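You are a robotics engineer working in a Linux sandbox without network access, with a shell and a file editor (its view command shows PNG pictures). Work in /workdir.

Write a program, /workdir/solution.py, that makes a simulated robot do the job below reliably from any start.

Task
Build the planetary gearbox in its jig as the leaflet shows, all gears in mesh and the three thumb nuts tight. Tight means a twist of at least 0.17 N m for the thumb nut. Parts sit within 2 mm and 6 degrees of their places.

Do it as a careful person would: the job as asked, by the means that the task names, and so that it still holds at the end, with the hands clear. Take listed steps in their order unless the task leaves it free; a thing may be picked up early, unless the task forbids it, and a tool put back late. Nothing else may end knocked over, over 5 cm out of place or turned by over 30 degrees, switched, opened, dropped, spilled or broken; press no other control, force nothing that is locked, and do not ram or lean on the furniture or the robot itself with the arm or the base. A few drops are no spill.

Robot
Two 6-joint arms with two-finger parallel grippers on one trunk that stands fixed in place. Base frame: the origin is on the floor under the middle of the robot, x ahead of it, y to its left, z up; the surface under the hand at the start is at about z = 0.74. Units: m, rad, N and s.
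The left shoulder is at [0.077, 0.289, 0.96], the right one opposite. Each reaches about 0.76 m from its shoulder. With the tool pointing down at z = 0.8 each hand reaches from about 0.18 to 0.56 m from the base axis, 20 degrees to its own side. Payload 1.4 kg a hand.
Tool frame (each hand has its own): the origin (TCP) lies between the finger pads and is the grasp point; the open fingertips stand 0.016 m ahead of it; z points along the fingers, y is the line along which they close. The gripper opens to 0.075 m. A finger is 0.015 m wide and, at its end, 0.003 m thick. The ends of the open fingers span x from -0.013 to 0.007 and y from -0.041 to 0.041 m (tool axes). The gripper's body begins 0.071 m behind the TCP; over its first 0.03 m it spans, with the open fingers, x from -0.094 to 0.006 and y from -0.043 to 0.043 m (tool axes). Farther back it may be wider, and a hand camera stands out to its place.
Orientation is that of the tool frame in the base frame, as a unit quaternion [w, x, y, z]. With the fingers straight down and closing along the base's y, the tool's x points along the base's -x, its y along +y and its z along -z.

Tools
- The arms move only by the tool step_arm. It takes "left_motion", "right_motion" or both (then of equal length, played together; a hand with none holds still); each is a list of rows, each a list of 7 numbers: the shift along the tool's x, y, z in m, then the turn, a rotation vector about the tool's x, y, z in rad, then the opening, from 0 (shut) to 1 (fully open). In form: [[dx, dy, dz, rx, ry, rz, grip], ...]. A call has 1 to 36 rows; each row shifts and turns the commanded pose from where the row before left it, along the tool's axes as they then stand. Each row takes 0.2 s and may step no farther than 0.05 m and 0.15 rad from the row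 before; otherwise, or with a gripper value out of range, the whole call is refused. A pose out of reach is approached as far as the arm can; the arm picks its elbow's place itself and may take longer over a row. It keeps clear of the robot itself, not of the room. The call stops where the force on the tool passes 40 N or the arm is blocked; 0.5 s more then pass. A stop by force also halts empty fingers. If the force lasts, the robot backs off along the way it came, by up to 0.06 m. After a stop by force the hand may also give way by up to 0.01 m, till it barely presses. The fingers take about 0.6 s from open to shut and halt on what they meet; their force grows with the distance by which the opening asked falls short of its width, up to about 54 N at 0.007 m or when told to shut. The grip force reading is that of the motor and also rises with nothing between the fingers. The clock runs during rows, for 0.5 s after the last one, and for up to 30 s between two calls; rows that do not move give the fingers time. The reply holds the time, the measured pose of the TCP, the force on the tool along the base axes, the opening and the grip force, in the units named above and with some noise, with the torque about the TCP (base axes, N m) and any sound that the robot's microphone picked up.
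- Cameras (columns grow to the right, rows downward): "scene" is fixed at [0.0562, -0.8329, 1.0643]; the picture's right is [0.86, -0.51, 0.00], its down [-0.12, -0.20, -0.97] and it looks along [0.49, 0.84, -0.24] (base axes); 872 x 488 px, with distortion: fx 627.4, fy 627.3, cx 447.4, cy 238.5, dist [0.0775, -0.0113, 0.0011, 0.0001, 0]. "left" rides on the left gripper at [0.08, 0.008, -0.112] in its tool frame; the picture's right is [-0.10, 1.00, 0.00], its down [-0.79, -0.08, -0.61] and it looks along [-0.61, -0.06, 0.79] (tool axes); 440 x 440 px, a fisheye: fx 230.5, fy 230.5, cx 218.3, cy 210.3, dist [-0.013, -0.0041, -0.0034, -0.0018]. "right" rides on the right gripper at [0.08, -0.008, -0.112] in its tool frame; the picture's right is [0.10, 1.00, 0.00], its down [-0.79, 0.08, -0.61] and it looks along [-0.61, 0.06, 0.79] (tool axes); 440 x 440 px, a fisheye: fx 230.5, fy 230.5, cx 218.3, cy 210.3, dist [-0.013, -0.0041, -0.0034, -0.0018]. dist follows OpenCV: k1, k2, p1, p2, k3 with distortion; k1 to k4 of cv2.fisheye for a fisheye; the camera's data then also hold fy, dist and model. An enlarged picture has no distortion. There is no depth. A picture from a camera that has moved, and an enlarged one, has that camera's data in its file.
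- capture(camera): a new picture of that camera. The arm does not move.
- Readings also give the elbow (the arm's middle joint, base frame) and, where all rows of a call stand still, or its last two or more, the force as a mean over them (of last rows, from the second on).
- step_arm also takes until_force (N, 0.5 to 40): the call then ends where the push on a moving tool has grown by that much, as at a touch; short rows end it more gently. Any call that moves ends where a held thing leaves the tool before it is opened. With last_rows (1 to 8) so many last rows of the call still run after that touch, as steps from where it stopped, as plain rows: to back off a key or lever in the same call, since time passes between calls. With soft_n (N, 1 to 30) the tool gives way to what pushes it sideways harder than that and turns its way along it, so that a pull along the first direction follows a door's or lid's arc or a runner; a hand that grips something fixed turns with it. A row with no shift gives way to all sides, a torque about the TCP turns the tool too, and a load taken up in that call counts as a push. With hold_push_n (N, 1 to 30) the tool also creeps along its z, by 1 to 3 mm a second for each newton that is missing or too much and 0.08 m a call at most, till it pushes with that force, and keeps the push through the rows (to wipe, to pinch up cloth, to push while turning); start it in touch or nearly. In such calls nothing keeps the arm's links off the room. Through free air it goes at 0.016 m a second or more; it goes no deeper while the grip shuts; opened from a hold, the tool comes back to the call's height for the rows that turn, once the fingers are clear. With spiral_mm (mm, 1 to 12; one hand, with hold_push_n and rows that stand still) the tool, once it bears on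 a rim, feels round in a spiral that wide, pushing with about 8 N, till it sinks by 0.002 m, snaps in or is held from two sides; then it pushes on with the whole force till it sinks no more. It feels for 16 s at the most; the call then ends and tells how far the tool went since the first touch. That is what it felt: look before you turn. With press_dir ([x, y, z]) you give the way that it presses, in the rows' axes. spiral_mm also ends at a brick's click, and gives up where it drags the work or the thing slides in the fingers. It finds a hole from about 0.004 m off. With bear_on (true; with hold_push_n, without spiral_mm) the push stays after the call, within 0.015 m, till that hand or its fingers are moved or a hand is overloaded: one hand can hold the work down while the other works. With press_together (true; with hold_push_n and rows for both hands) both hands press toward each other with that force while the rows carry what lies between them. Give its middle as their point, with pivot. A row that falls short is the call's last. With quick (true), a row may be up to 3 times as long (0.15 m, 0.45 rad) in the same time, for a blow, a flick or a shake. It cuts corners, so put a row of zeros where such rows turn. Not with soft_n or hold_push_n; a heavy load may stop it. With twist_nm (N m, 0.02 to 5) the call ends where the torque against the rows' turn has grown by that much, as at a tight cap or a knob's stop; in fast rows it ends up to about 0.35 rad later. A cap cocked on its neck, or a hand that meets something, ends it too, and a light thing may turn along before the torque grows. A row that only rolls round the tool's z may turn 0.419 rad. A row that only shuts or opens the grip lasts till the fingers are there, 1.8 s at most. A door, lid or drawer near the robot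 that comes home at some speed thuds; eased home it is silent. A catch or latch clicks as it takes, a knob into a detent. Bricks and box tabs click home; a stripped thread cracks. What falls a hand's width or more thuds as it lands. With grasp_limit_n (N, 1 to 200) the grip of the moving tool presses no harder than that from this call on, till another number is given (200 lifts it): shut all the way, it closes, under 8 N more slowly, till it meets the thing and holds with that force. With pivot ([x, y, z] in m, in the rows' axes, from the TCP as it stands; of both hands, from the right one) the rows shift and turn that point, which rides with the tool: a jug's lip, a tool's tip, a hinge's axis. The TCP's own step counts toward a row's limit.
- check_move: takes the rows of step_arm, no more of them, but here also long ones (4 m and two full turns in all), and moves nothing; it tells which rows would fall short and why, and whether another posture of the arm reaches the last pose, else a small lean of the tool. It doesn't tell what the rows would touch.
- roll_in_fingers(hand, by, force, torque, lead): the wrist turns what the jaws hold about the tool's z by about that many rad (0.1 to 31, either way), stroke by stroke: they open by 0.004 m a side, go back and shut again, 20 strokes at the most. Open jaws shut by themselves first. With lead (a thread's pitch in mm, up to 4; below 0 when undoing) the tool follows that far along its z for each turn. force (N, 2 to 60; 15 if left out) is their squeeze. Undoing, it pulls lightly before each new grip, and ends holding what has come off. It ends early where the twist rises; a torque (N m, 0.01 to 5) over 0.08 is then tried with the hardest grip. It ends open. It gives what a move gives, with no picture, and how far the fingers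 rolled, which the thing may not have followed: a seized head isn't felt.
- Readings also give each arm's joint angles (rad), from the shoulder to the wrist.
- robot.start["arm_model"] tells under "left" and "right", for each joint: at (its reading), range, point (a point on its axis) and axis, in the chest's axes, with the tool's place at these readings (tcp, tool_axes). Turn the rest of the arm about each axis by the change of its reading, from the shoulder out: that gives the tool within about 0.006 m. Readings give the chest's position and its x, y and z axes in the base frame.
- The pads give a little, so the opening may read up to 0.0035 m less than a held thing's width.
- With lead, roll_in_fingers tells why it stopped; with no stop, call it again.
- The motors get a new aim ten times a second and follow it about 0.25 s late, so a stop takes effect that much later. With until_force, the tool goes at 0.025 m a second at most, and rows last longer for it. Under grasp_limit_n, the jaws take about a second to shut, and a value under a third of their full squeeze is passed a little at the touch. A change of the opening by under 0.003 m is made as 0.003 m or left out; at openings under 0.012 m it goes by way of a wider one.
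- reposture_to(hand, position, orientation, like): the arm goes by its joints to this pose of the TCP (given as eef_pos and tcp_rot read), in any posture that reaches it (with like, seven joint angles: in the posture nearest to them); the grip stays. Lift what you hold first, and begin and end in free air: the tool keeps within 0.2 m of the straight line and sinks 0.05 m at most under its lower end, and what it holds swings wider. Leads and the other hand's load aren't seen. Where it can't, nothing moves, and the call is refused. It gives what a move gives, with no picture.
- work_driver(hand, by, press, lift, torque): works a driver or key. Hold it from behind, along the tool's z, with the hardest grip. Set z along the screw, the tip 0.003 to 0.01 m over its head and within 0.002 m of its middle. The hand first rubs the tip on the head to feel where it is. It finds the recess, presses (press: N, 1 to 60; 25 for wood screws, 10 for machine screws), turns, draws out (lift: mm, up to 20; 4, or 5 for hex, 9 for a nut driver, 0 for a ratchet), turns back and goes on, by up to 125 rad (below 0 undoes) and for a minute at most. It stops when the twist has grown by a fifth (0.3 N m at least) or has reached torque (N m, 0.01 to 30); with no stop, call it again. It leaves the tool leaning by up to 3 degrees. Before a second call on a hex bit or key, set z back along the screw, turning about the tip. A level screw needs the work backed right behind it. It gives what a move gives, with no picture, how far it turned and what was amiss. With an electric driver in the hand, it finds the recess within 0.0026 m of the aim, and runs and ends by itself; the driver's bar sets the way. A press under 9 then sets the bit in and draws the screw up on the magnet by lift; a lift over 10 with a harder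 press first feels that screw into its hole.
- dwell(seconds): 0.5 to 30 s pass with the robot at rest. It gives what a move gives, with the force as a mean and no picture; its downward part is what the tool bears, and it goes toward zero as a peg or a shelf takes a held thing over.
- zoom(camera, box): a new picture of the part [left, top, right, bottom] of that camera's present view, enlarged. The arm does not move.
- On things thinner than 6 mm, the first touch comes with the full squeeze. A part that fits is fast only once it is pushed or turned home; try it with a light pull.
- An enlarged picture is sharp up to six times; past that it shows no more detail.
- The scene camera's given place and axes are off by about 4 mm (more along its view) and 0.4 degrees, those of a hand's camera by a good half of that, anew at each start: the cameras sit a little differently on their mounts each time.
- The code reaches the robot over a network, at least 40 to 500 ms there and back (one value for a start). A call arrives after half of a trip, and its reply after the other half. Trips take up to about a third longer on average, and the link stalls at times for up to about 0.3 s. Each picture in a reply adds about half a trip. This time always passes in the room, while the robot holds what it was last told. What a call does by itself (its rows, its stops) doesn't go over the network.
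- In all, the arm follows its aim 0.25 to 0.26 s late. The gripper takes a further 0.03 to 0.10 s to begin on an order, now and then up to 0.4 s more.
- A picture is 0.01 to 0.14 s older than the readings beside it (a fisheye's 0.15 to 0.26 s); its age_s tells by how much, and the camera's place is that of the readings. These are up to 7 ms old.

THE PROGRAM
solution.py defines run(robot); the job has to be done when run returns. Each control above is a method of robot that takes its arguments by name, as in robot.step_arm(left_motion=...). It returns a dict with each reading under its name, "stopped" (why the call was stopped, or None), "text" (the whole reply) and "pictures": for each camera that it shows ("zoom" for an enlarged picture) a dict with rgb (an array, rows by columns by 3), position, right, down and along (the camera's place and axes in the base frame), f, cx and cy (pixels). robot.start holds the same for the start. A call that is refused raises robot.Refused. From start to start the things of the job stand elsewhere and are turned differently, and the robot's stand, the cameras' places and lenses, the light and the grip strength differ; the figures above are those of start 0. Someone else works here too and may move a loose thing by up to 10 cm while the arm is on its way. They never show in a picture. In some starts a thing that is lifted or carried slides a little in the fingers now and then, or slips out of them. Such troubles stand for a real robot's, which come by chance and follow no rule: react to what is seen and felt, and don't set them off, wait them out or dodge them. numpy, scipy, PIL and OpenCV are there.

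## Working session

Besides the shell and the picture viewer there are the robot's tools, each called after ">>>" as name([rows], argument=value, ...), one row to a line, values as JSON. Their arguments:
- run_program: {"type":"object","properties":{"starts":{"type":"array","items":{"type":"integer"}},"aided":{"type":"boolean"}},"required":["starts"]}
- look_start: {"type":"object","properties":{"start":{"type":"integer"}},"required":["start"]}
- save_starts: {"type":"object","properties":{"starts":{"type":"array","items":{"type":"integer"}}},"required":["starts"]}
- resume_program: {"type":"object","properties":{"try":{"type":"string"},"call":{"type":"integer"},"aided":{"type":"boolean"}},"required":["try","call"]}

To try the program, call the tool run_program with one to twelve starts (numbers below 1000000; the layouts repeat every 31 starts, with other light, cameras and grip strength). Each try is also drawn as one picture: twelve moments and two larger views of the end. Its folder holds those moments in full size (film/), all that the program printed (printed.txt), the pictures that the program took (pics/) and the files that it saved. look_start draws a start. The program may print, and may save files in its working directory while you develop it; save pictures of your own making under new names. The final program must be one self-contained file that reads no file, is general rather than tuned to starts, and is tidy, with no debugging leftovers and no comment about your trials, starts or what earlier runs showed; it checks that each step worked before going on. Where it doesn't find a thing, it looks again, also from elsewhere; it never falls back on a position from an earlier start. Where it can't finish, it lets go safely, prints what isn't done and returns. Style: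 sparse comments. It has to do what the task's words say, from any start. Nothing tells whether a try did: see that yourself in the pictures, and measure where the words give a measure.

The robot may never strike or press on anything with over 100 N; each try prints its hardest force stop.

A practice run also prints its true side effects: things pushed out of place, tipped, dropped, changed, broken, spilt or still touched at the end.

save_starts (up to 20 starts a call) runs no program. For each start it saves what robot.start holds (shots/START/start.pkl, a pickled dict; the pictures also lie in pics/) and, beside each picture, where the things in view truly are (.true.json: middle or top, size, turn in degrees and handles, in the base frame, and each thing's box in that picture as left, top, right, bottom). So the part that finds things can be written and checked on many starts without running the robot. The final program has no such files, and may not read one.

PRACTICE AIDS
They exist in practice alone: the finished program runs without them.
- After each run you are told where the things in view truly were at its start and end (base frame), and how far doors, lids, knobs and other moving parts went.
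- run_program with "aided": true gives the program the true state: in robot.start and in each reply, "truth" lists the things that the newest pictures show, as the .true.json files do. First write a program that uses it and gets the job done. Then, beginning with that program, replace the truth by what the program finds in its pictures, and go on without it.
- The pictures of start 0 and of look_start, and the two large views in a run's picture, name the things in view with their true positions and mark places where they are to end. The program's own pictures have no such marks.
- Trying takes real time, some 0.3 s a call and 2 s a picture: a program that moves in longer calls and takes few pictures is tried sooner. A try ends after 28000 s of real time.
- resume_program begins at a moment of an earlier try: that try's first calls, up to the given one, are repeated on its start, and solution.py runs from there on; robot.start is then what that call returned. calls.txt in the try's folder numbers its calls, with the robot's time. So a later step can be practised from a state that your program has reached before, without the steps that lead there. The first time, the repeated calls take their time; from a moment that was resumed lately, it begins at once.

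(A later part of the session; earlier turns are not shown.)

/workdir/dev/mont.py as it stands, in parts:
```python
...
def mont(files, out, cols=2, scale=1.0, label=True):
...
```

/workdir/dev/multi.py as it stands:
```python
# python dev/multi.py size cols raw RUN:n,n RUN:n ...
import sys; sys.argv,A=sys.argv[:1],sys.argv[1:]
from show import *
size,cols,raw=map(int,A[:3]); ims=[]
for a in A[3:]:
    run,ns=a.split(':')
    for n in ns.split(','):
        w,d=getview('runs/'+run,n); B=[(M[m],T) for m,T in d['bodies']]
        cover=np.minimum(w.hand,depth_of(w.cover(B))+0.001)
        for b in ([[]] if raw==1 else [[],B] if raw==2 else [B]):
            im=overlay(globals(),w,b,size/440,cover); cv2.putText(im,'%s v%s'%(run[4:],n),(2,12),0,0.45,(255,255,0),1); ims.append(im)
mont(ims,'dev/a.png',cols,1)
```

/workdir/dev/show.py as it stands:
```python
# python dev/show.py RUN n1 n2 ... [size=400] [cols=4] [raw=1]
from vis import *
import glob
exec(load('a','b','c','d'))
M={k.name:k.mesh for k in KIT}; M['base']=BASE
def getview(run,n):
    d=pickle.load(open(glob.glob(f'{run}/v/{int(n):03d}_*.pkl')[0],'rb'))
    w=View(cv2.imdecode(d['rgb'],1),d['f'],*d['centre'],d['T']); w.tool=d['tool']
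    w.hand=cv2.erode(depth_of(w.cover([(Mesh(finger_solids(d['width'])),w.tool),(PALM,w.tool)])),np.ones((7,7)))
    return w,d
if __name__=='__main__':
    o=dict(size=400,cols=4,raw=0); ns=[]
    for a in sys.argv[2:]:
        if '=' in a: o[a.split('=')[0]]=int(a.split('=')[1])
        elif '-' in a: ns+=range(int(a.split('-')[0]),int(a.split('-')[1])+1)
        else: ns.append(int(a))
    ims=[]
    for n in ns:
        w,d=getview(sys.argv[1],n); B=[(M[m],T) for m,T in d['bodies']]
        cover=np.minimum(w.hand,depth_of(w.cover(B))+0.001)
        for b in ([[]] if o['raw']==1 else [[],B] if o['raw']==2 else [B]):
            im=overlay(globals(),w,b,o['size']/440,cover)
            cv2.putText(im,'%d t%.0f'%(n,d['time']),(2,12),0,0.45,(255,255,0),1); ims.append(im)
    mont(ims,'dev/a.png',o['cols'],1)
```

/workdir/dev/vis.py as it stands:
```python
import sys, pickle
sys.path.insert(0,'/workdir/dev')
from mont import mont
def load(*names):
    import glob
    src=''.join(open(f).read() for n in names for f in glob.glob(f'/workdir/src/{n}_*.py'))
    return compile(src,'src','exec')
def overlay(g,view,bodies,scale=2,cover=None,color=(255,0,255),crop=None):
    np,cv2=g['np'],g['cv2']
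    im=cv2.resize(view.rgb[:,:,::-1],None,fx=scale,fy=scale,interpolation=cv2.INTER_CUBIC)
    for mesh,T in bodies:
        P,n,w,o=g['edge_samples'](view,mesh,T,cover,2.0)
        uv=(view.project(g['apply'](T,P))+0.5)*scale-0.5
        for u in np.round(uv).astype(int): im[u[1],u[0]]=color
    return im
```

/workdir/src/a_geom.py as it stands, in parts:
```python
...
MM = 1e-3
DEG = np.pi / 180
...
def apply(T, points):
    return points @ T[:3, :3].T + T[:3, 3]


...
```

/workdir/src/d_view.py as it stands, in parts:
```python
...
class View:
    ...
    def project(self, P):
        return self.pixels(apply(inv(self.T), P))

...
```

View /workdir/dev/a.png

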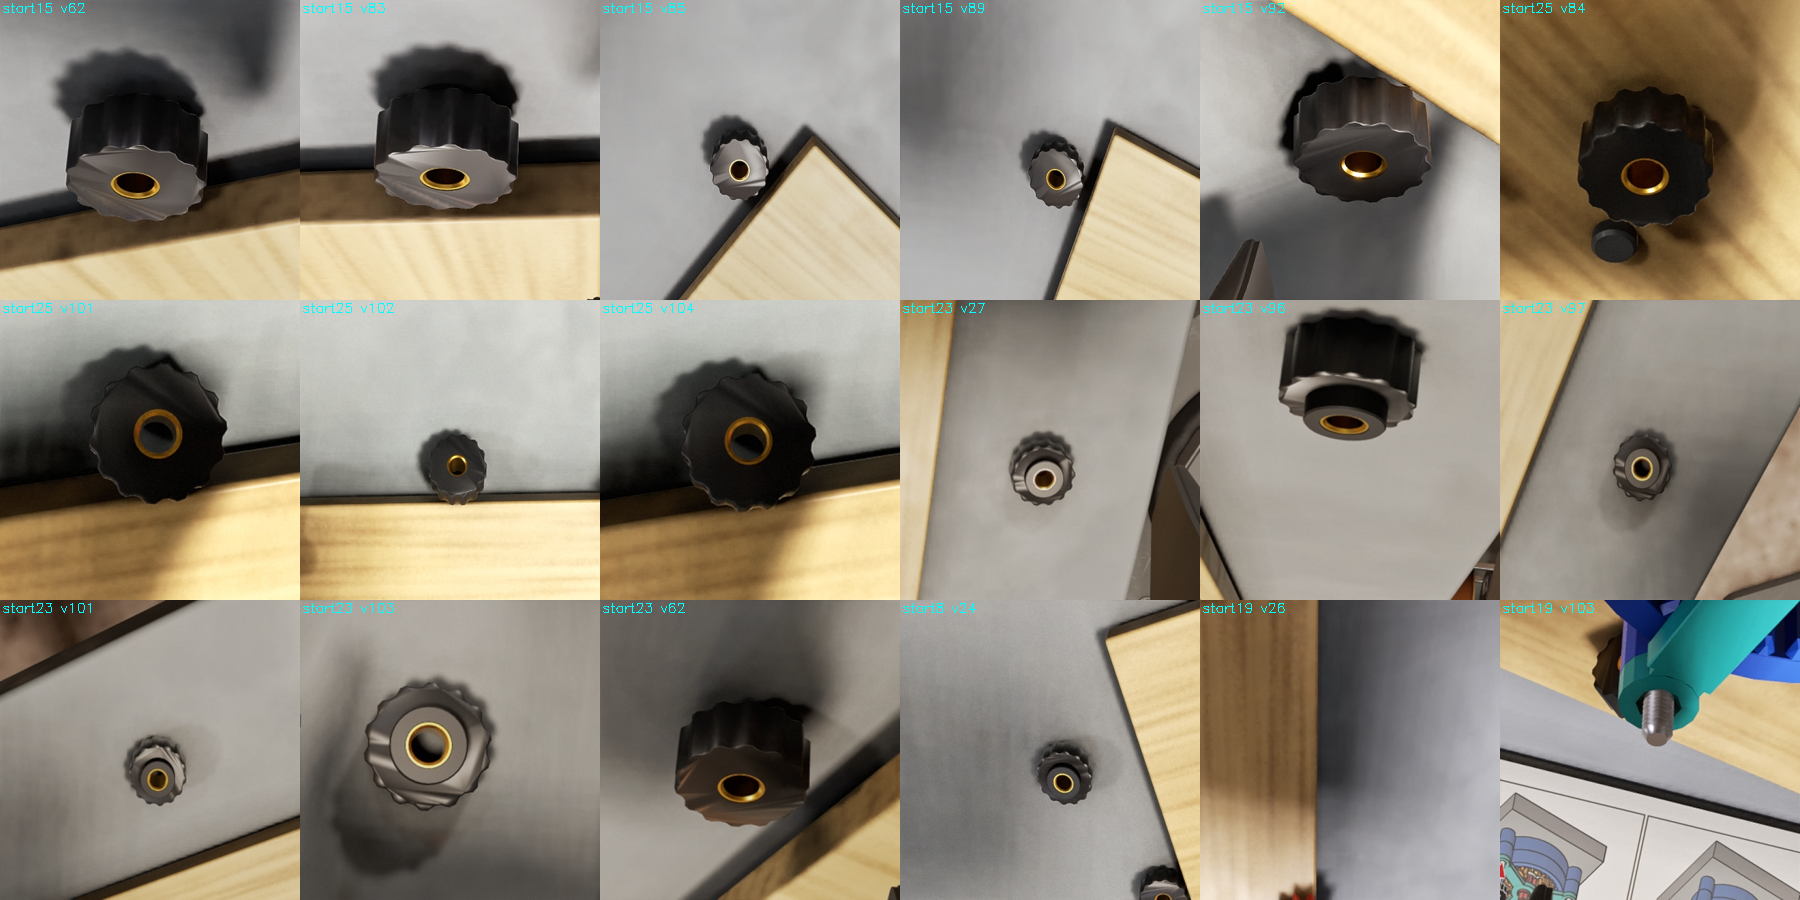

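```bash
cd /workdir; ls runs/016_start23 | head -30; cat > dev/t34.py <<'E'
import re,glob,numpy as np,collections
D=collections.defaultdict(list)
for f in sorted(glob.glob('runs/01[016]_*/trace.txt')):
    for l in open(f):
        m=re.search(r'\] PLACED ([a-z ]+) \[(.*?)\] sight \[(.*?)\]',l)
        if m:
            o=np.array(m[2].split(),float); s=np.array(m[3].split(),float)/10
            D[m[1]].append(np.r_[o[:3]@s,o[2]-(o[:3]@s)*s[2],o[2]])
for k,v in D.items():
    v=np.array(v); print('%-16s'%k,len(v),'along/perp z/z  median',np.round(np.median(v,0),2),'sd',np.round(v.std(0),2))
E
python dev/t34.py; python - <<'E'
import json
t=json.load(open('/workdir/shots/23/pics/000_scene.true.json'))
for x in t['things']: print({k:v for k,v in x.items() if k in('name','centre','tilt','size')})
E
```

```text
calls.txt
film
film.png
log.pkl
pics
printed.txt
solution.py
state_12.pkl
state_13.pkl
state_14.pkl
state_14t.pkl
state_15.pkl
state_15t.pkl
state_6.pkl
state_s.pkl
trace.txt
v
ring             20 along/perp z/z  median [ 0.58  0.08 -0.2 ] sd [0.49 0.23 0.18]
spider           9 along/perp z/z  median [-0.6   0.41  0.7 ] sd [0.37 0.1  0.13]
thumb nut        10 along/perp z/z  median [-1.67  0.03  1.2 ] sd [0.37 0.08 0.4 ]
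bearing          5 along/perp z/z  median [-0.19  0.07  0.2 ] sd [0.23 0.02 0.17]
output carrier   4 along/perp z/z  median [-0.05  0.1   0.1 ] sd [0.33 0.13 0.07]
middle sun       4 along/perp z/z  median [-1.02  0.4   1.05] sd [0.46 0.21 0.35]
planet           24 along/perp z/z  median [-1.3   0.75  1.4 ] sd [0.84 0.53 0.45]
middle carrier   4 along/perp z/z  median [-0.49  0.85  1.15] sd [0.26 0.13 0.11]
input sun        4 along/perp z/z  median [-1.17  0.63  1.25] sd [0.47 0.13 0.27]
crank            4 along/perp z/z  median [0.17 0.83 0.7 ] sd [0.36 0.08 0.23]
{'name': 'output bearing', 'centre': [0.543, -0.295, 0.758], 'size': [0.028, 0.028, 0.008], 'tilt': 0}
{'name': 'output carrier', 'centre': [0.668, -0.179, 0.774], 'size': [0.056, 0.049, 0.036], 'tilt': 0}
{'name': 'middle carrier', 'centre': [0.58, -0.227, 0.77], 'size': [0.056, 0.049, 0.016], 'tilt': 0}
{'name': 'middle sun gear', 'centre': [0.488, -0.316, 0.768], 'size': [0.027, 0.027, 0.028], 'tilt': 0}
{'name': 'input sun gear', 'centre': [0.447, -0.403, 0.756], 'size': [0.027, 0.027, 0.032], 'tilt': 0}
{'name': 'planet gear', 'centre': [0.463, 0.24, 0.76], 'size': [0.027, 0.027, 0.012], 'tilt': 0}
{'name': 'planet gear', 'centre': [0.531, 0.07, 0.76], 'size': [0.027, 0.027, 0.012], 'tilt': 0}
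{'name': 'planet gear', 'centre': [0.485, 0.146, 0.76], 'size': [0.027, 0.027, 0.012], 'tilt': 0}
{'name': 'planet gear', 'centre': [0.472, 0.059, 0.76], 'size': [0.027, 0.027, 0.012], 'tilt': 0}
{'name': 'planet gear', 'centre': [0.476, 0.35, 0.746], 'size': [0.027, 0.027, 0.012], 'tilt': 0}
{'name': 'planet gear', 'centre': [0.527, 0.318, 0.76], 'size': [0.027, 0.027, 0.012], 'tilt': 0}
{'name': 'ring gear', 'centre': [0.666, 0.27, 0.764], 'size': [0.106, 0.104, 0.019], 'tilt': 0}
{'name': 'ring gear', 'centre': [0.656, 0.119, 0.764], 'size': [0.106, 0.104, 0.019], 'tilt': 0}
{'name': 'gearbox spider', 'centre': [0.663, -0.308, 0.767], 'size': [0.106, 0.094, 0.006], 'tilt': 0}
{'name': 'hand crank', 'centre': [0.483, -0.099, 0.768], 'size': [0.046, 0.021, 0.029], 'tilt': 0}
{'name': 'thumb nut', 'centre': [0.521, -0.406, 0.747], 'size': [0.025, 0.025, 0.014], 'tilt': 0}
```

```bash
cd /workdir; cat > dev/t35.py <<'E'
import re,glob,numpy as np,collections
D=collections.defaultdict(list)
for f in sorted(glob.glob('runs/01[016]_*/trace.txt')):
    step=None
    for l in open(f):
        m=re.search(r'=== STEP (\d+)',l)
        if m: step=int(m[1])
        m=re.search(r'\] PLACED ([a-z ]+) \[(.*?)\] sight \[(.*?)\]',l)
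        if m:
            o=np.array(m[2].split(),float); s=np.array(m[3].split(),float)/10
            k=m[1]+(' 1' if step<7 else ' 2')*(m[1] in('planet','ring'))
            D[k].append((o[:3],s))
for k,v in D.items():
    A=np.vstack([np.c_[[0,0,1],s] for o,s in v]); b=np.concatenate([o for o,s in v])
    x=np.linalg.lstsq(A,b,rcond=None)[0]; r=(b-A@x).reshape(-1,3)
    print('%-16s'%k,len(v),'dz %.2f along %.2f'%tuple(x),'resid',np.round(r.std(0),2),'mean sight z %.2f'%np.mean([s[2] for o,s in v]))
E
python dev/t35.py; OMP_NUM_THREADS=1 python dev/multi.py 580 3 0 016_start23:96,103,62 016_start15:62,66,83
```

```text
ring 1           10 dz 0.21 along 0.67 resid [0.28 0.23 0.19] mean sight z -0.60
ring 2           10 dz -0.11 along 0.19 resid [0.56 0.46 0.2 ] mean sight z -0.57
spider           9 dz 0.51 along -0.34 resid [0.4  0.39 0.17] mean sight z -0.62
thumb nut        10 dz 0.13 along -1.50 resid [0.31 0.21 0.26] mean sight z -0.73
bearing          5 dz 0.13 along -0.07 resid [0.2  0.07 0.17] mean sight z -0.68
output carrier   4 dz 0.11 along 0.01 resid [0.39 0.26 0.07] mean sight z -0.55
middle sun       4 dz 0.87 along -0.47 resid [0.31 0.2  0.28] mean sight z -0.70
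planet 1         12 dz 0.77 along -0.60 resid [0.82 0.95 0.31] mean sight z -0.61
middle carrier   4 dz 1.38 along 0.35 resid [0.45 0.18 0.09] mean sight z -0.65
input sun        4 dz 1.06 along -0.37 resid [0.46 0.46 0.27] mean sight z -0.65
planet 2         12 dz 1.58 along -0.27 resid [0.97 1.49 0.28] mean sight z -0.56
crank            4 dz 1.27 along 0.89 resid [0.23 0.4  0.31] mean sight z -0.58
```

View /workdir/dev/a.png

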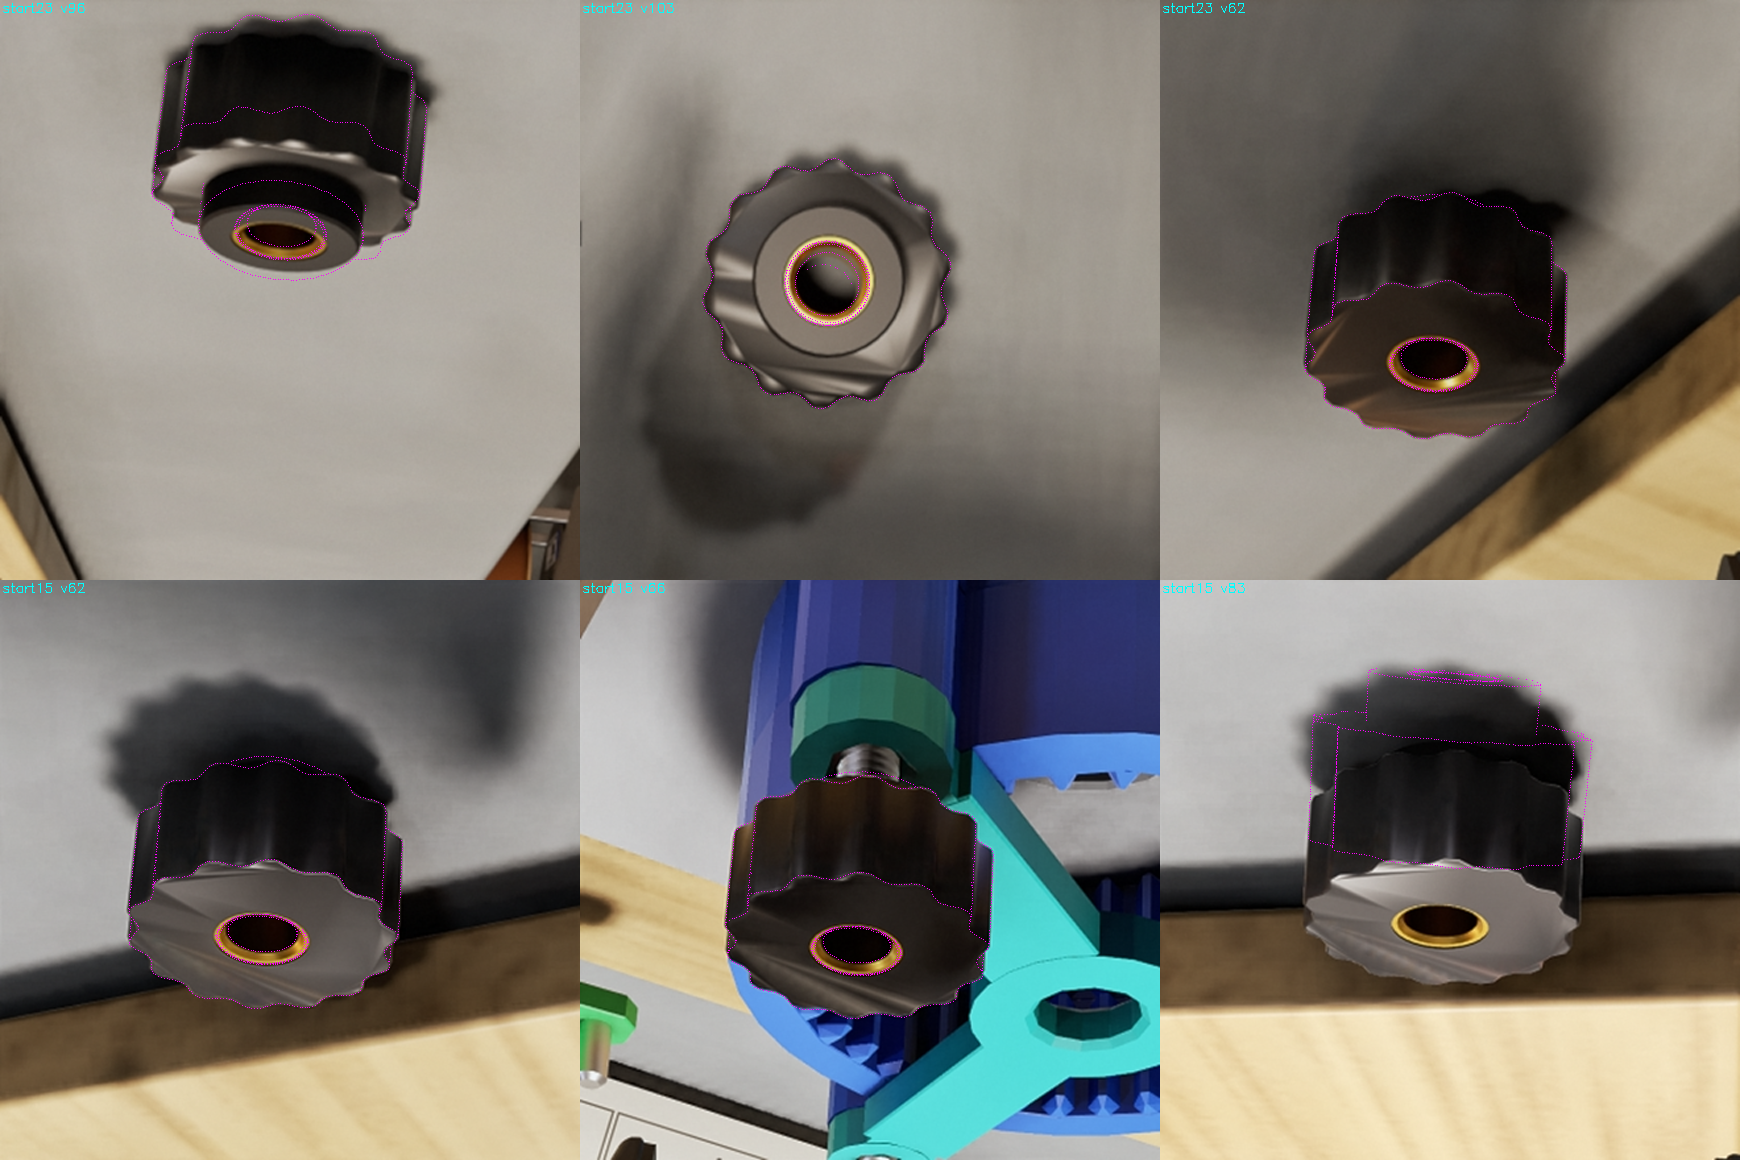

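```bash
cd /workdir; for s in 17 15; do echo == $s; grep -E "SCREW|stroke|final|NUT v|STOP" runs/016_start$s/trace.txt | sed -n '/SCREW/,$p' | sed -E 's/^\[ *([0-9]+)\.[0-9] #([0-9]+) r([0-9]+)\]/\1/; s/STOP stopped in row ([0-9]+) \((left|right) hand\): (.{0,30}).*/STOP r\1 \3/' | cut -c1-110 | head -48; done
```

```text
== 17
271 SCREW right pitch 7 range 100.46 -59.54 [408.0 -170.1 829.6]
277 NUT v93 0.53 z 52.55 [-0.7 -0.3] tilt 1.1 yaw -2.2
290 stroke [1.7 -0.2 -1.6 -0.0 0.0 0.6] [2.4 0.8 2.9] twist 0.018
303 stroke [1.1 0.3 -1.7 0.1 -0.4 0.6] [2.5 1.0 3.6] twist 0.016
316 stroke [0.7 0.5 -2.3 0.4 -0.5 0.3] [-0.5 0.6 2.1] twist 0.051
320 NUT v95 0.48 z 50.57 [-0.9 -0.5] tilt 0.5 yaw 11.6
332 NUT v97 0.49 z 50.97 [-1.3 -0.3] tilt 0.3 yaw 1.3
342 NUT v99 0.47 z 51.15 [-1.1 -0.5] tilt 0.6 yaw -1.3
355 stroke [0.8 1.3 -2.5 0.2 -0.6 0.4] heading -59.54 [-1.3 -1.5 2.0] twist 0.054
370 stroke [1.1 1.2 -2.5 0.1 -0.8 0.7] heading -59.54 [2.5 0.8 6.0] twist 0.054
385 stroke [0.9 0.9 -3.7 0.3 -0.8 0.5] heading -59.54 [2.5 0.0 4.9] twist 0.024
399 stroke [0.9 0.7 -4.2 0.1 -0.6 0.4] heading -59.54 [0.2 -0.5 3.2] twist 0.070
413 stroke [1.1 1.0 -4.7 0.1 -1.0 0.5] heading -59.54 [3.0 -0.1 3.2] twist 0.053
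428 stroke [1.2 0.2 -5.3 -0.1 -1.0 0.4] heading -59.54 [-2.3 -1.4 0.7] twist 0.033
443 stroke [0.5 1.8 -5.7 0.0 -0.9 0.4] heading -59.54 [2.0 0.0 3.0] twist 0.004
457 stroke [1.0 1.3 -6.3 0.1 -1.3 0.1] heading -59.54 [2.4 -0.6 4.2] twist 0.083
472 stroke [0.9 1.1 -6.7 0.1 -1.3 -0.1] heading -59.54 [2.8 -2.0 5.8] twist 0.033
486 stroke [0.9 0.9 -7.1 -0.2 -1.5 0.3] heading -59.54 [2.7 -0.4 5.8] twist 0.034
503 STOP r29 the torque grew by the amount 
503 stroke [1.6 0.3 -7.4 -0.4 -1.8 0.0] heading -54.91 [1.5 1.1 1.6] twist -0.112
509 NUT v101 0.16 z 46.29 [-0.4 6.4] tilt 4.6 yaw -2.5
513 final 1 [0.1 -0.7 1.1 -0.1 -0.2 0.8] [0.1 0.4 5.2] Mz 0.060 twist 0.060 w 0.0
514 final 2 [0.4 -0.8 1.1 -0.0 -0.3 0.8] [-1.9 -1.2 1.2] Mz 0.030 twist 0.025 w 0.0
515 final 3 [0.7 -0.8 1.1 -0.1 -0.2 0.8] [-0.3 0.0 2.0] Mz 0.050 twist 0.049 w 0.0
516 final 4 [0.8 -0.3 1.5 -0.3 -0.5 0.7] [2.0 1.3 2.7] Mz 0.070 twist 0.075 w 0.0
517 final 5 [1.4 -0.9 1.3 -0.3 -0.3 1.2] [-0.8 -0.7 -0.1] Mz 0.030 twist 0.027 w 0.0
518 final 6 [0.8 -0.8 1.3 -0.2 -0.4 0.7] [1.3 -0.7 4.6] Mz -0.030 twist -0.027 w 0.0
518 final 7 [0.3 -0.2 1.4 -0.3 -0.2 1.0] [-1.9 -1.7 0.5] Mz 0.020 twist 0.016 w 0.0
519 final 8 [0.9 -0.9 1.6 -0.3 -0.3 0.9] [-1.7 -1.0 0.0] Mz 0.010 twist 0.005 w 0.0
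520 final 9 [1.1 -0.9 1.6 -0.4 -0.5 0.9] [2.4 0.8 2.7] Mz 0.010 twist 0.017 w 0.0
521 final 10 [0.7 -0.6 1.4 -0.4 -0.2 1.1] [-1.6 -1.7 3.2] Mz 0.060 twist 0.056 w 0.0
522 final 11 [0.7 -0.4 1.3 -0.5 -0.6 0.8] [1.2 0.2 4.2] Mz 0.000 twist 0.002 w 0.0
523 final 12 [0.8 0.1 1.5 -0.2 -0.4 1.0] [-3.0 -1.5 -0.7] Mz 0.020 twist 0.015 w 0.0
524 final 13 [0.9 -0.1 1.4 -0.3 -0.3 1.2] [-0.8 -0.1 1.8] Mz 0.040 twist 0.039 w 0.0
525 final 14 [1.1 -0.0 1.4 -0.5 -0.6 0.7] [1.3 0.0 4.0] Mz 0.050 twist 0.052 w 0.0
526 final 15 [1.6 -0.6 1.3 -0.2 -0.7 1.0] [-0.4 -0.6 3.4] Mz 0.030 twist 0.029 w 0.0
527 final 16 [1.7 -0.5 1.3 -0.4 -0.8 1.1] [-2.7 -0.6 1.7] Mz 0.040 twist 0.034 w 0.0
528 final 17 [2.0 -0.5 1.7 -0.2 -0.7 0.8] [3.2 0.8 4.0] Mz 0.030 twist 0.037 w 0.0
529 final 18 [1.9 -0.1 1.3 -0.4 -0.8 1.0] [-1.9 -1.2 1.9] Mz 0.020 twist 0.016 w 0.0
530 final 19 [2.2 -0.7 1.7 -0.2 -0.8 1.0] [2.2 0.8 2.9] Mz 0.040 twist 0.045 w 0.0
531 final 20 [2.2 -0.4 1.4 -0.4 -0.8 0.8] [0.2 -0.2 2.3] Mz 0.040 twist 0.040 w 0.0
532 final 21 [2.4 -0.2 1.5 -0.2 -0.7 1.0] [2.2 0.8 5.3] Mz -0.010 twist -0.006 w 0.0
533 final 22 [2.4 -0.2 1.5 -0.4 -0.9 1.0] [2.1 0.6 4.9] Mz 0.050 twist 0.054 w 0.0
534 final 23 [0.9 1.2 1.7 -0.0 -0.4 0.9] [0.8 0.7 5.8] Mz 0.040 twist 0.040 w 0.0
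535 final 24 [0.5 1.1 1.6 -0.0 -0.4 1.0] [-1.8 -0.5 0.4] Mz 0.050 twist 0.050 w 0.0
537 NUT v103 0.53 z 45.87 [-0.4 -0.8] tilt 0.6 yaw -0.3
561 STOP r2 the force on the tool changed 
564 SCREW right pitch 7 range 111.79 -48.21 [409.8 -83.2 829.2]
== 15
220 SCREW right pitch 42 range 87.76 -32.24 [564.9 -34.4 829.4]
224 NUT v68 0.59 z 50.80 [-0.5 -0.3] tilt 0.2 yaw 0.3
229 NUT v70 0.58 z 50.80 [-0.5 -0.1] tilt 0.2 yaw 0.3
238 NUT v72 0.55 z 50.66 [-0.7 -0.5] tilt 0.0 yaw 10.1
248 NUT v74 0.57 z 49.98 [-0.6 -0.3] tilt 0.2 yaw 5.0
257 NUT v76 0.59 z 50.78 [-0.8 -0.4] tilt 0.1 yaw -8.9
267 NUT v78 0.58 z 50.63 [-0.6 -0.2] tilt 0.2 yaw 1.6
278 stroke [2.0 -0.6 -0.8 0.3 -0.5 0.6] heading -32.24 [-2.2 -4.7 -0.7] twist 0.050
289 stroke [2.1 -1.0 0.0 0.1 -0.5 0.0] heading -32.24 [-3.3 -5.1 0.1] twist 0.103
302 stroke [1.4 -0.9 -0.3 0.4 -0.6 0.5] heading -32.24 [-1.9 -4.2 -1.5] twist 0.100
313 stroke [0.8 -1.1 0.2 0.5 -0.4 0.2] heading -32.24 [-3.5 -3.3 -1.4] twist 0.082
328 stroke [0.5 -0.8 -0.7 0.6 0.1 0.4] heading -32.24 [-5.7 -4.3 -1.0] twist 0.074
341 stroke [1.4 -2.3 1.6 0.5 -0.1 0.7] heading -32.24 [-5.1 -3.7 0.5] twist 0.079
354 stroke [0.5 -2.1 1.0 0.8 0.1 0.6] heading -32.24 [-5.9 -2.8 1.1] twist 0.100
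366 stroke [-1.0 -1.3 -0.3 1.1 0.5 0.8] heading -32.24 [-5.3 -4.0 -0.2] twist 0.115
374 STOP r1 the held thing left the tool; 
379 stroke [-0.1 -12.8 1.7 -3.4 -0.4 -0.2] heading -32.24 [0.9 -3.8 1.9] twist 0.038
392 stroke [5.2 -7.9 2.4 -2.0 -1.6 -0.6] heading -32.24 [4.1 0.9 2.9] twist 0.019
404 stroke [0.5 2.4 -2.0 1.0 0.1 0.6] heading -32.24 [-4.5 -3.5 -1.5] twist 0.091
418 stroke [-0.7 3.1 -2.7 1.0 0.2 0.8] heading -32.24 [-5.1 -2.5 -1.7] twist 0.147
422 NUT v80 0.67 z 48.75 [0.9 -0.7] tilt 0.5 yaw 4.6
427 final 1 [1.1 1.1 0.2 0.4 -0.4 1.1] [5.7 0.8 2.1] Mz 0.070 twist 0.099 w 23.2
428 final 2 [0.8 1.3 -0.1 0.6 -0.4 0.9] [5.3 1.6 2.7] Mz 0.090 twist 0.115 w 23.2
429 final 3 [0.7 1.1 -0.4 0.6 -0.4 1.1] [3.3 0.5 1.9] Mz 0.020 twist 0.036 w 23.2
430 final 4 [0.3 1.6 -0.1 0.6 -0.5 1.1] [3.9 0.0 2.7] Mz 0.070 twist 0.087 w 23.2
430 final 5 [0.3 1.4 -0.3 0.7 -0.5 1.5] [3.8 0.4 2.0] Mz 0.030 twist 0.047 w 23.2
431 final 6 [0.7 1.7 -0.1 0.6 -0.4 1.3] [4.0 0.9 1.4] Mz 0.050 twist 0.065 w 23.2
432 final 7 [0.6 1.5 -0.3 0.7 -0.6 1.2] [3.2 1.6 2.0] Mz 0.090 twist 0.101 w 23.2
433 final 8 [0.5 1.5 -0.4 0.8 -0.4 1.1] [3.4 1.2 1.7] Mz 0.060 twist 0.072 w 23.2
434 final 9 [0.3 1.2 -0.2 0.4 -0.4 1.0] [-2.7 -1.7 -1.6] Mz 0.070 twist 0.062 w 23.2
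435 final 10 [0.2 1.3 -0.3 0.2 -0.2 1.1] [1.3 0.8 1.8] Mz 0.070 twist 0.073 w 23.2
436 final 11 [0.4 1.5 0.0 0.2 -0.2 1.1] [5.0 1.5 0.9] Mz 0.090 twist 0.105 w 23.2
436 final 12 [0.1 1.8 -0.4 0.3 -0.2 1.1] [1.0 -0.6 2.6] Mz 0.050 twist 0.055 w 23.2
437 final 13 [0.0 1.7 -0.3 0.4 -0.4 1.2] [3.8 0.6 1.3] Mz 0.100 twist 0.110 w 23.2
438 final 14 [0.2 1.5 -0.7 0.1 -0.2 1.4] [1.3 0.1 2.0] Mz 0.070 twist 0.074 w 23.2
439 final 15 [0.2 1.1 -0.9 0.2 -0.3 1.4] [1.6 0.7 2.7] Mz 0.050 twist 0.053 w 23.2
440 final 16 [0.1 1.5 -1.0 0.2 -0.4 1.2] [-0.8 -0.4 1.7] Mz 0.080 twist 0.079 w 23.2
441 final 17 [0.1 1.9 -0.3 0.0 -0.3 1.4] [2.4 0.8 1.0] Mz 0.070 twist 0.072 w 23.2
442 final 18 [0.4 1.1 -0.6 0.1 -0.4 1.3] [2.9 1.2 1.7] Mz 0.070 twist 0.074 w 23.2
443 final 19 [0.2 1.2 -0.9 0.1 -0.3 1.4] [-1.9 0.3 -1.2] Mz 0.070 twist 0.063 w 23.2
444 final 20 [0.5 1.1 -0.4 0.0 -0.3 1.1] [4.3 2.7 0.7] Mz 0.060 twist 0.060 w 23.2
445 final 21 [0.4 1.5 -0.6 0.2 -0.4 1.1] [2.6 1.9 2.8] Mz 0.070 twist 0.067 w 23.2
445 final 22 [0.5 1.3 -0.5 -0.0 -0.0 1.0] [1.7 0.2 -1.1] Mz 0.080 twist 0.082 w 23.2
446 final 23 [-0.2 1.4 -0.7 0.1 -0.2 0.9] [2.7 0.4 3.3] Mz 0.080 twist 0.082 w 23.2
447 final 24 [-0.3 1.5 -0.7 0.1 -0.3 1.3] [1.5 -0.8 1.6] Mz 0.050 twist 0.056 w 23.2
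450 NUT v82 0.61 z 47.70 [-1.0 -0.7] tilt 0.5 yaw -2.6
483 STOP r3 the held thing left the tool; 
528 SCREW left pitch 42 range 38.65 -89.35 [567.1 59.7 829.0]
```

```bash
cd /workdir; cat > dev/t36.py <<'E'
import sys; sys.argv=sys.argv[:1]
from show import *
ims=[]
for run,n,z in (('016_start15',66,14),('016_start25',88,14),('016_start19',85,14),('016_start23',83,14),('016_start25',84,14),('016_start23',103,14)):
    w,d=getview('runs/'+run,n); T=d['bodies'][0][1]
    g=np.dstack(np.meshgrid(np.arange(-14,14,0.05),np.arange(-14,14,0.05),z))*MM
    uv=w.project(apply(T,g)).astype(np.float32)
    im=cv2.remap(w.rgb[...,::-1],uv,None,cv2.INTER_CUBIC); im=(np.sqrt(im/255.)*255).astype(np.uint8)
    for r in (3,4,7,11,12,13): 
        for a in np.arange(0,360,3)*DEG: im[int(280+r*20*np.sin(a)),int(280+r*20*np.cos(a))]=(255,0,255)
    ims.append(im)
mont(ims,'dev/a.png',3,1)
E
OMP_NUM_THREADS=1 python dev/t36.py
```

```text
(no output)
```

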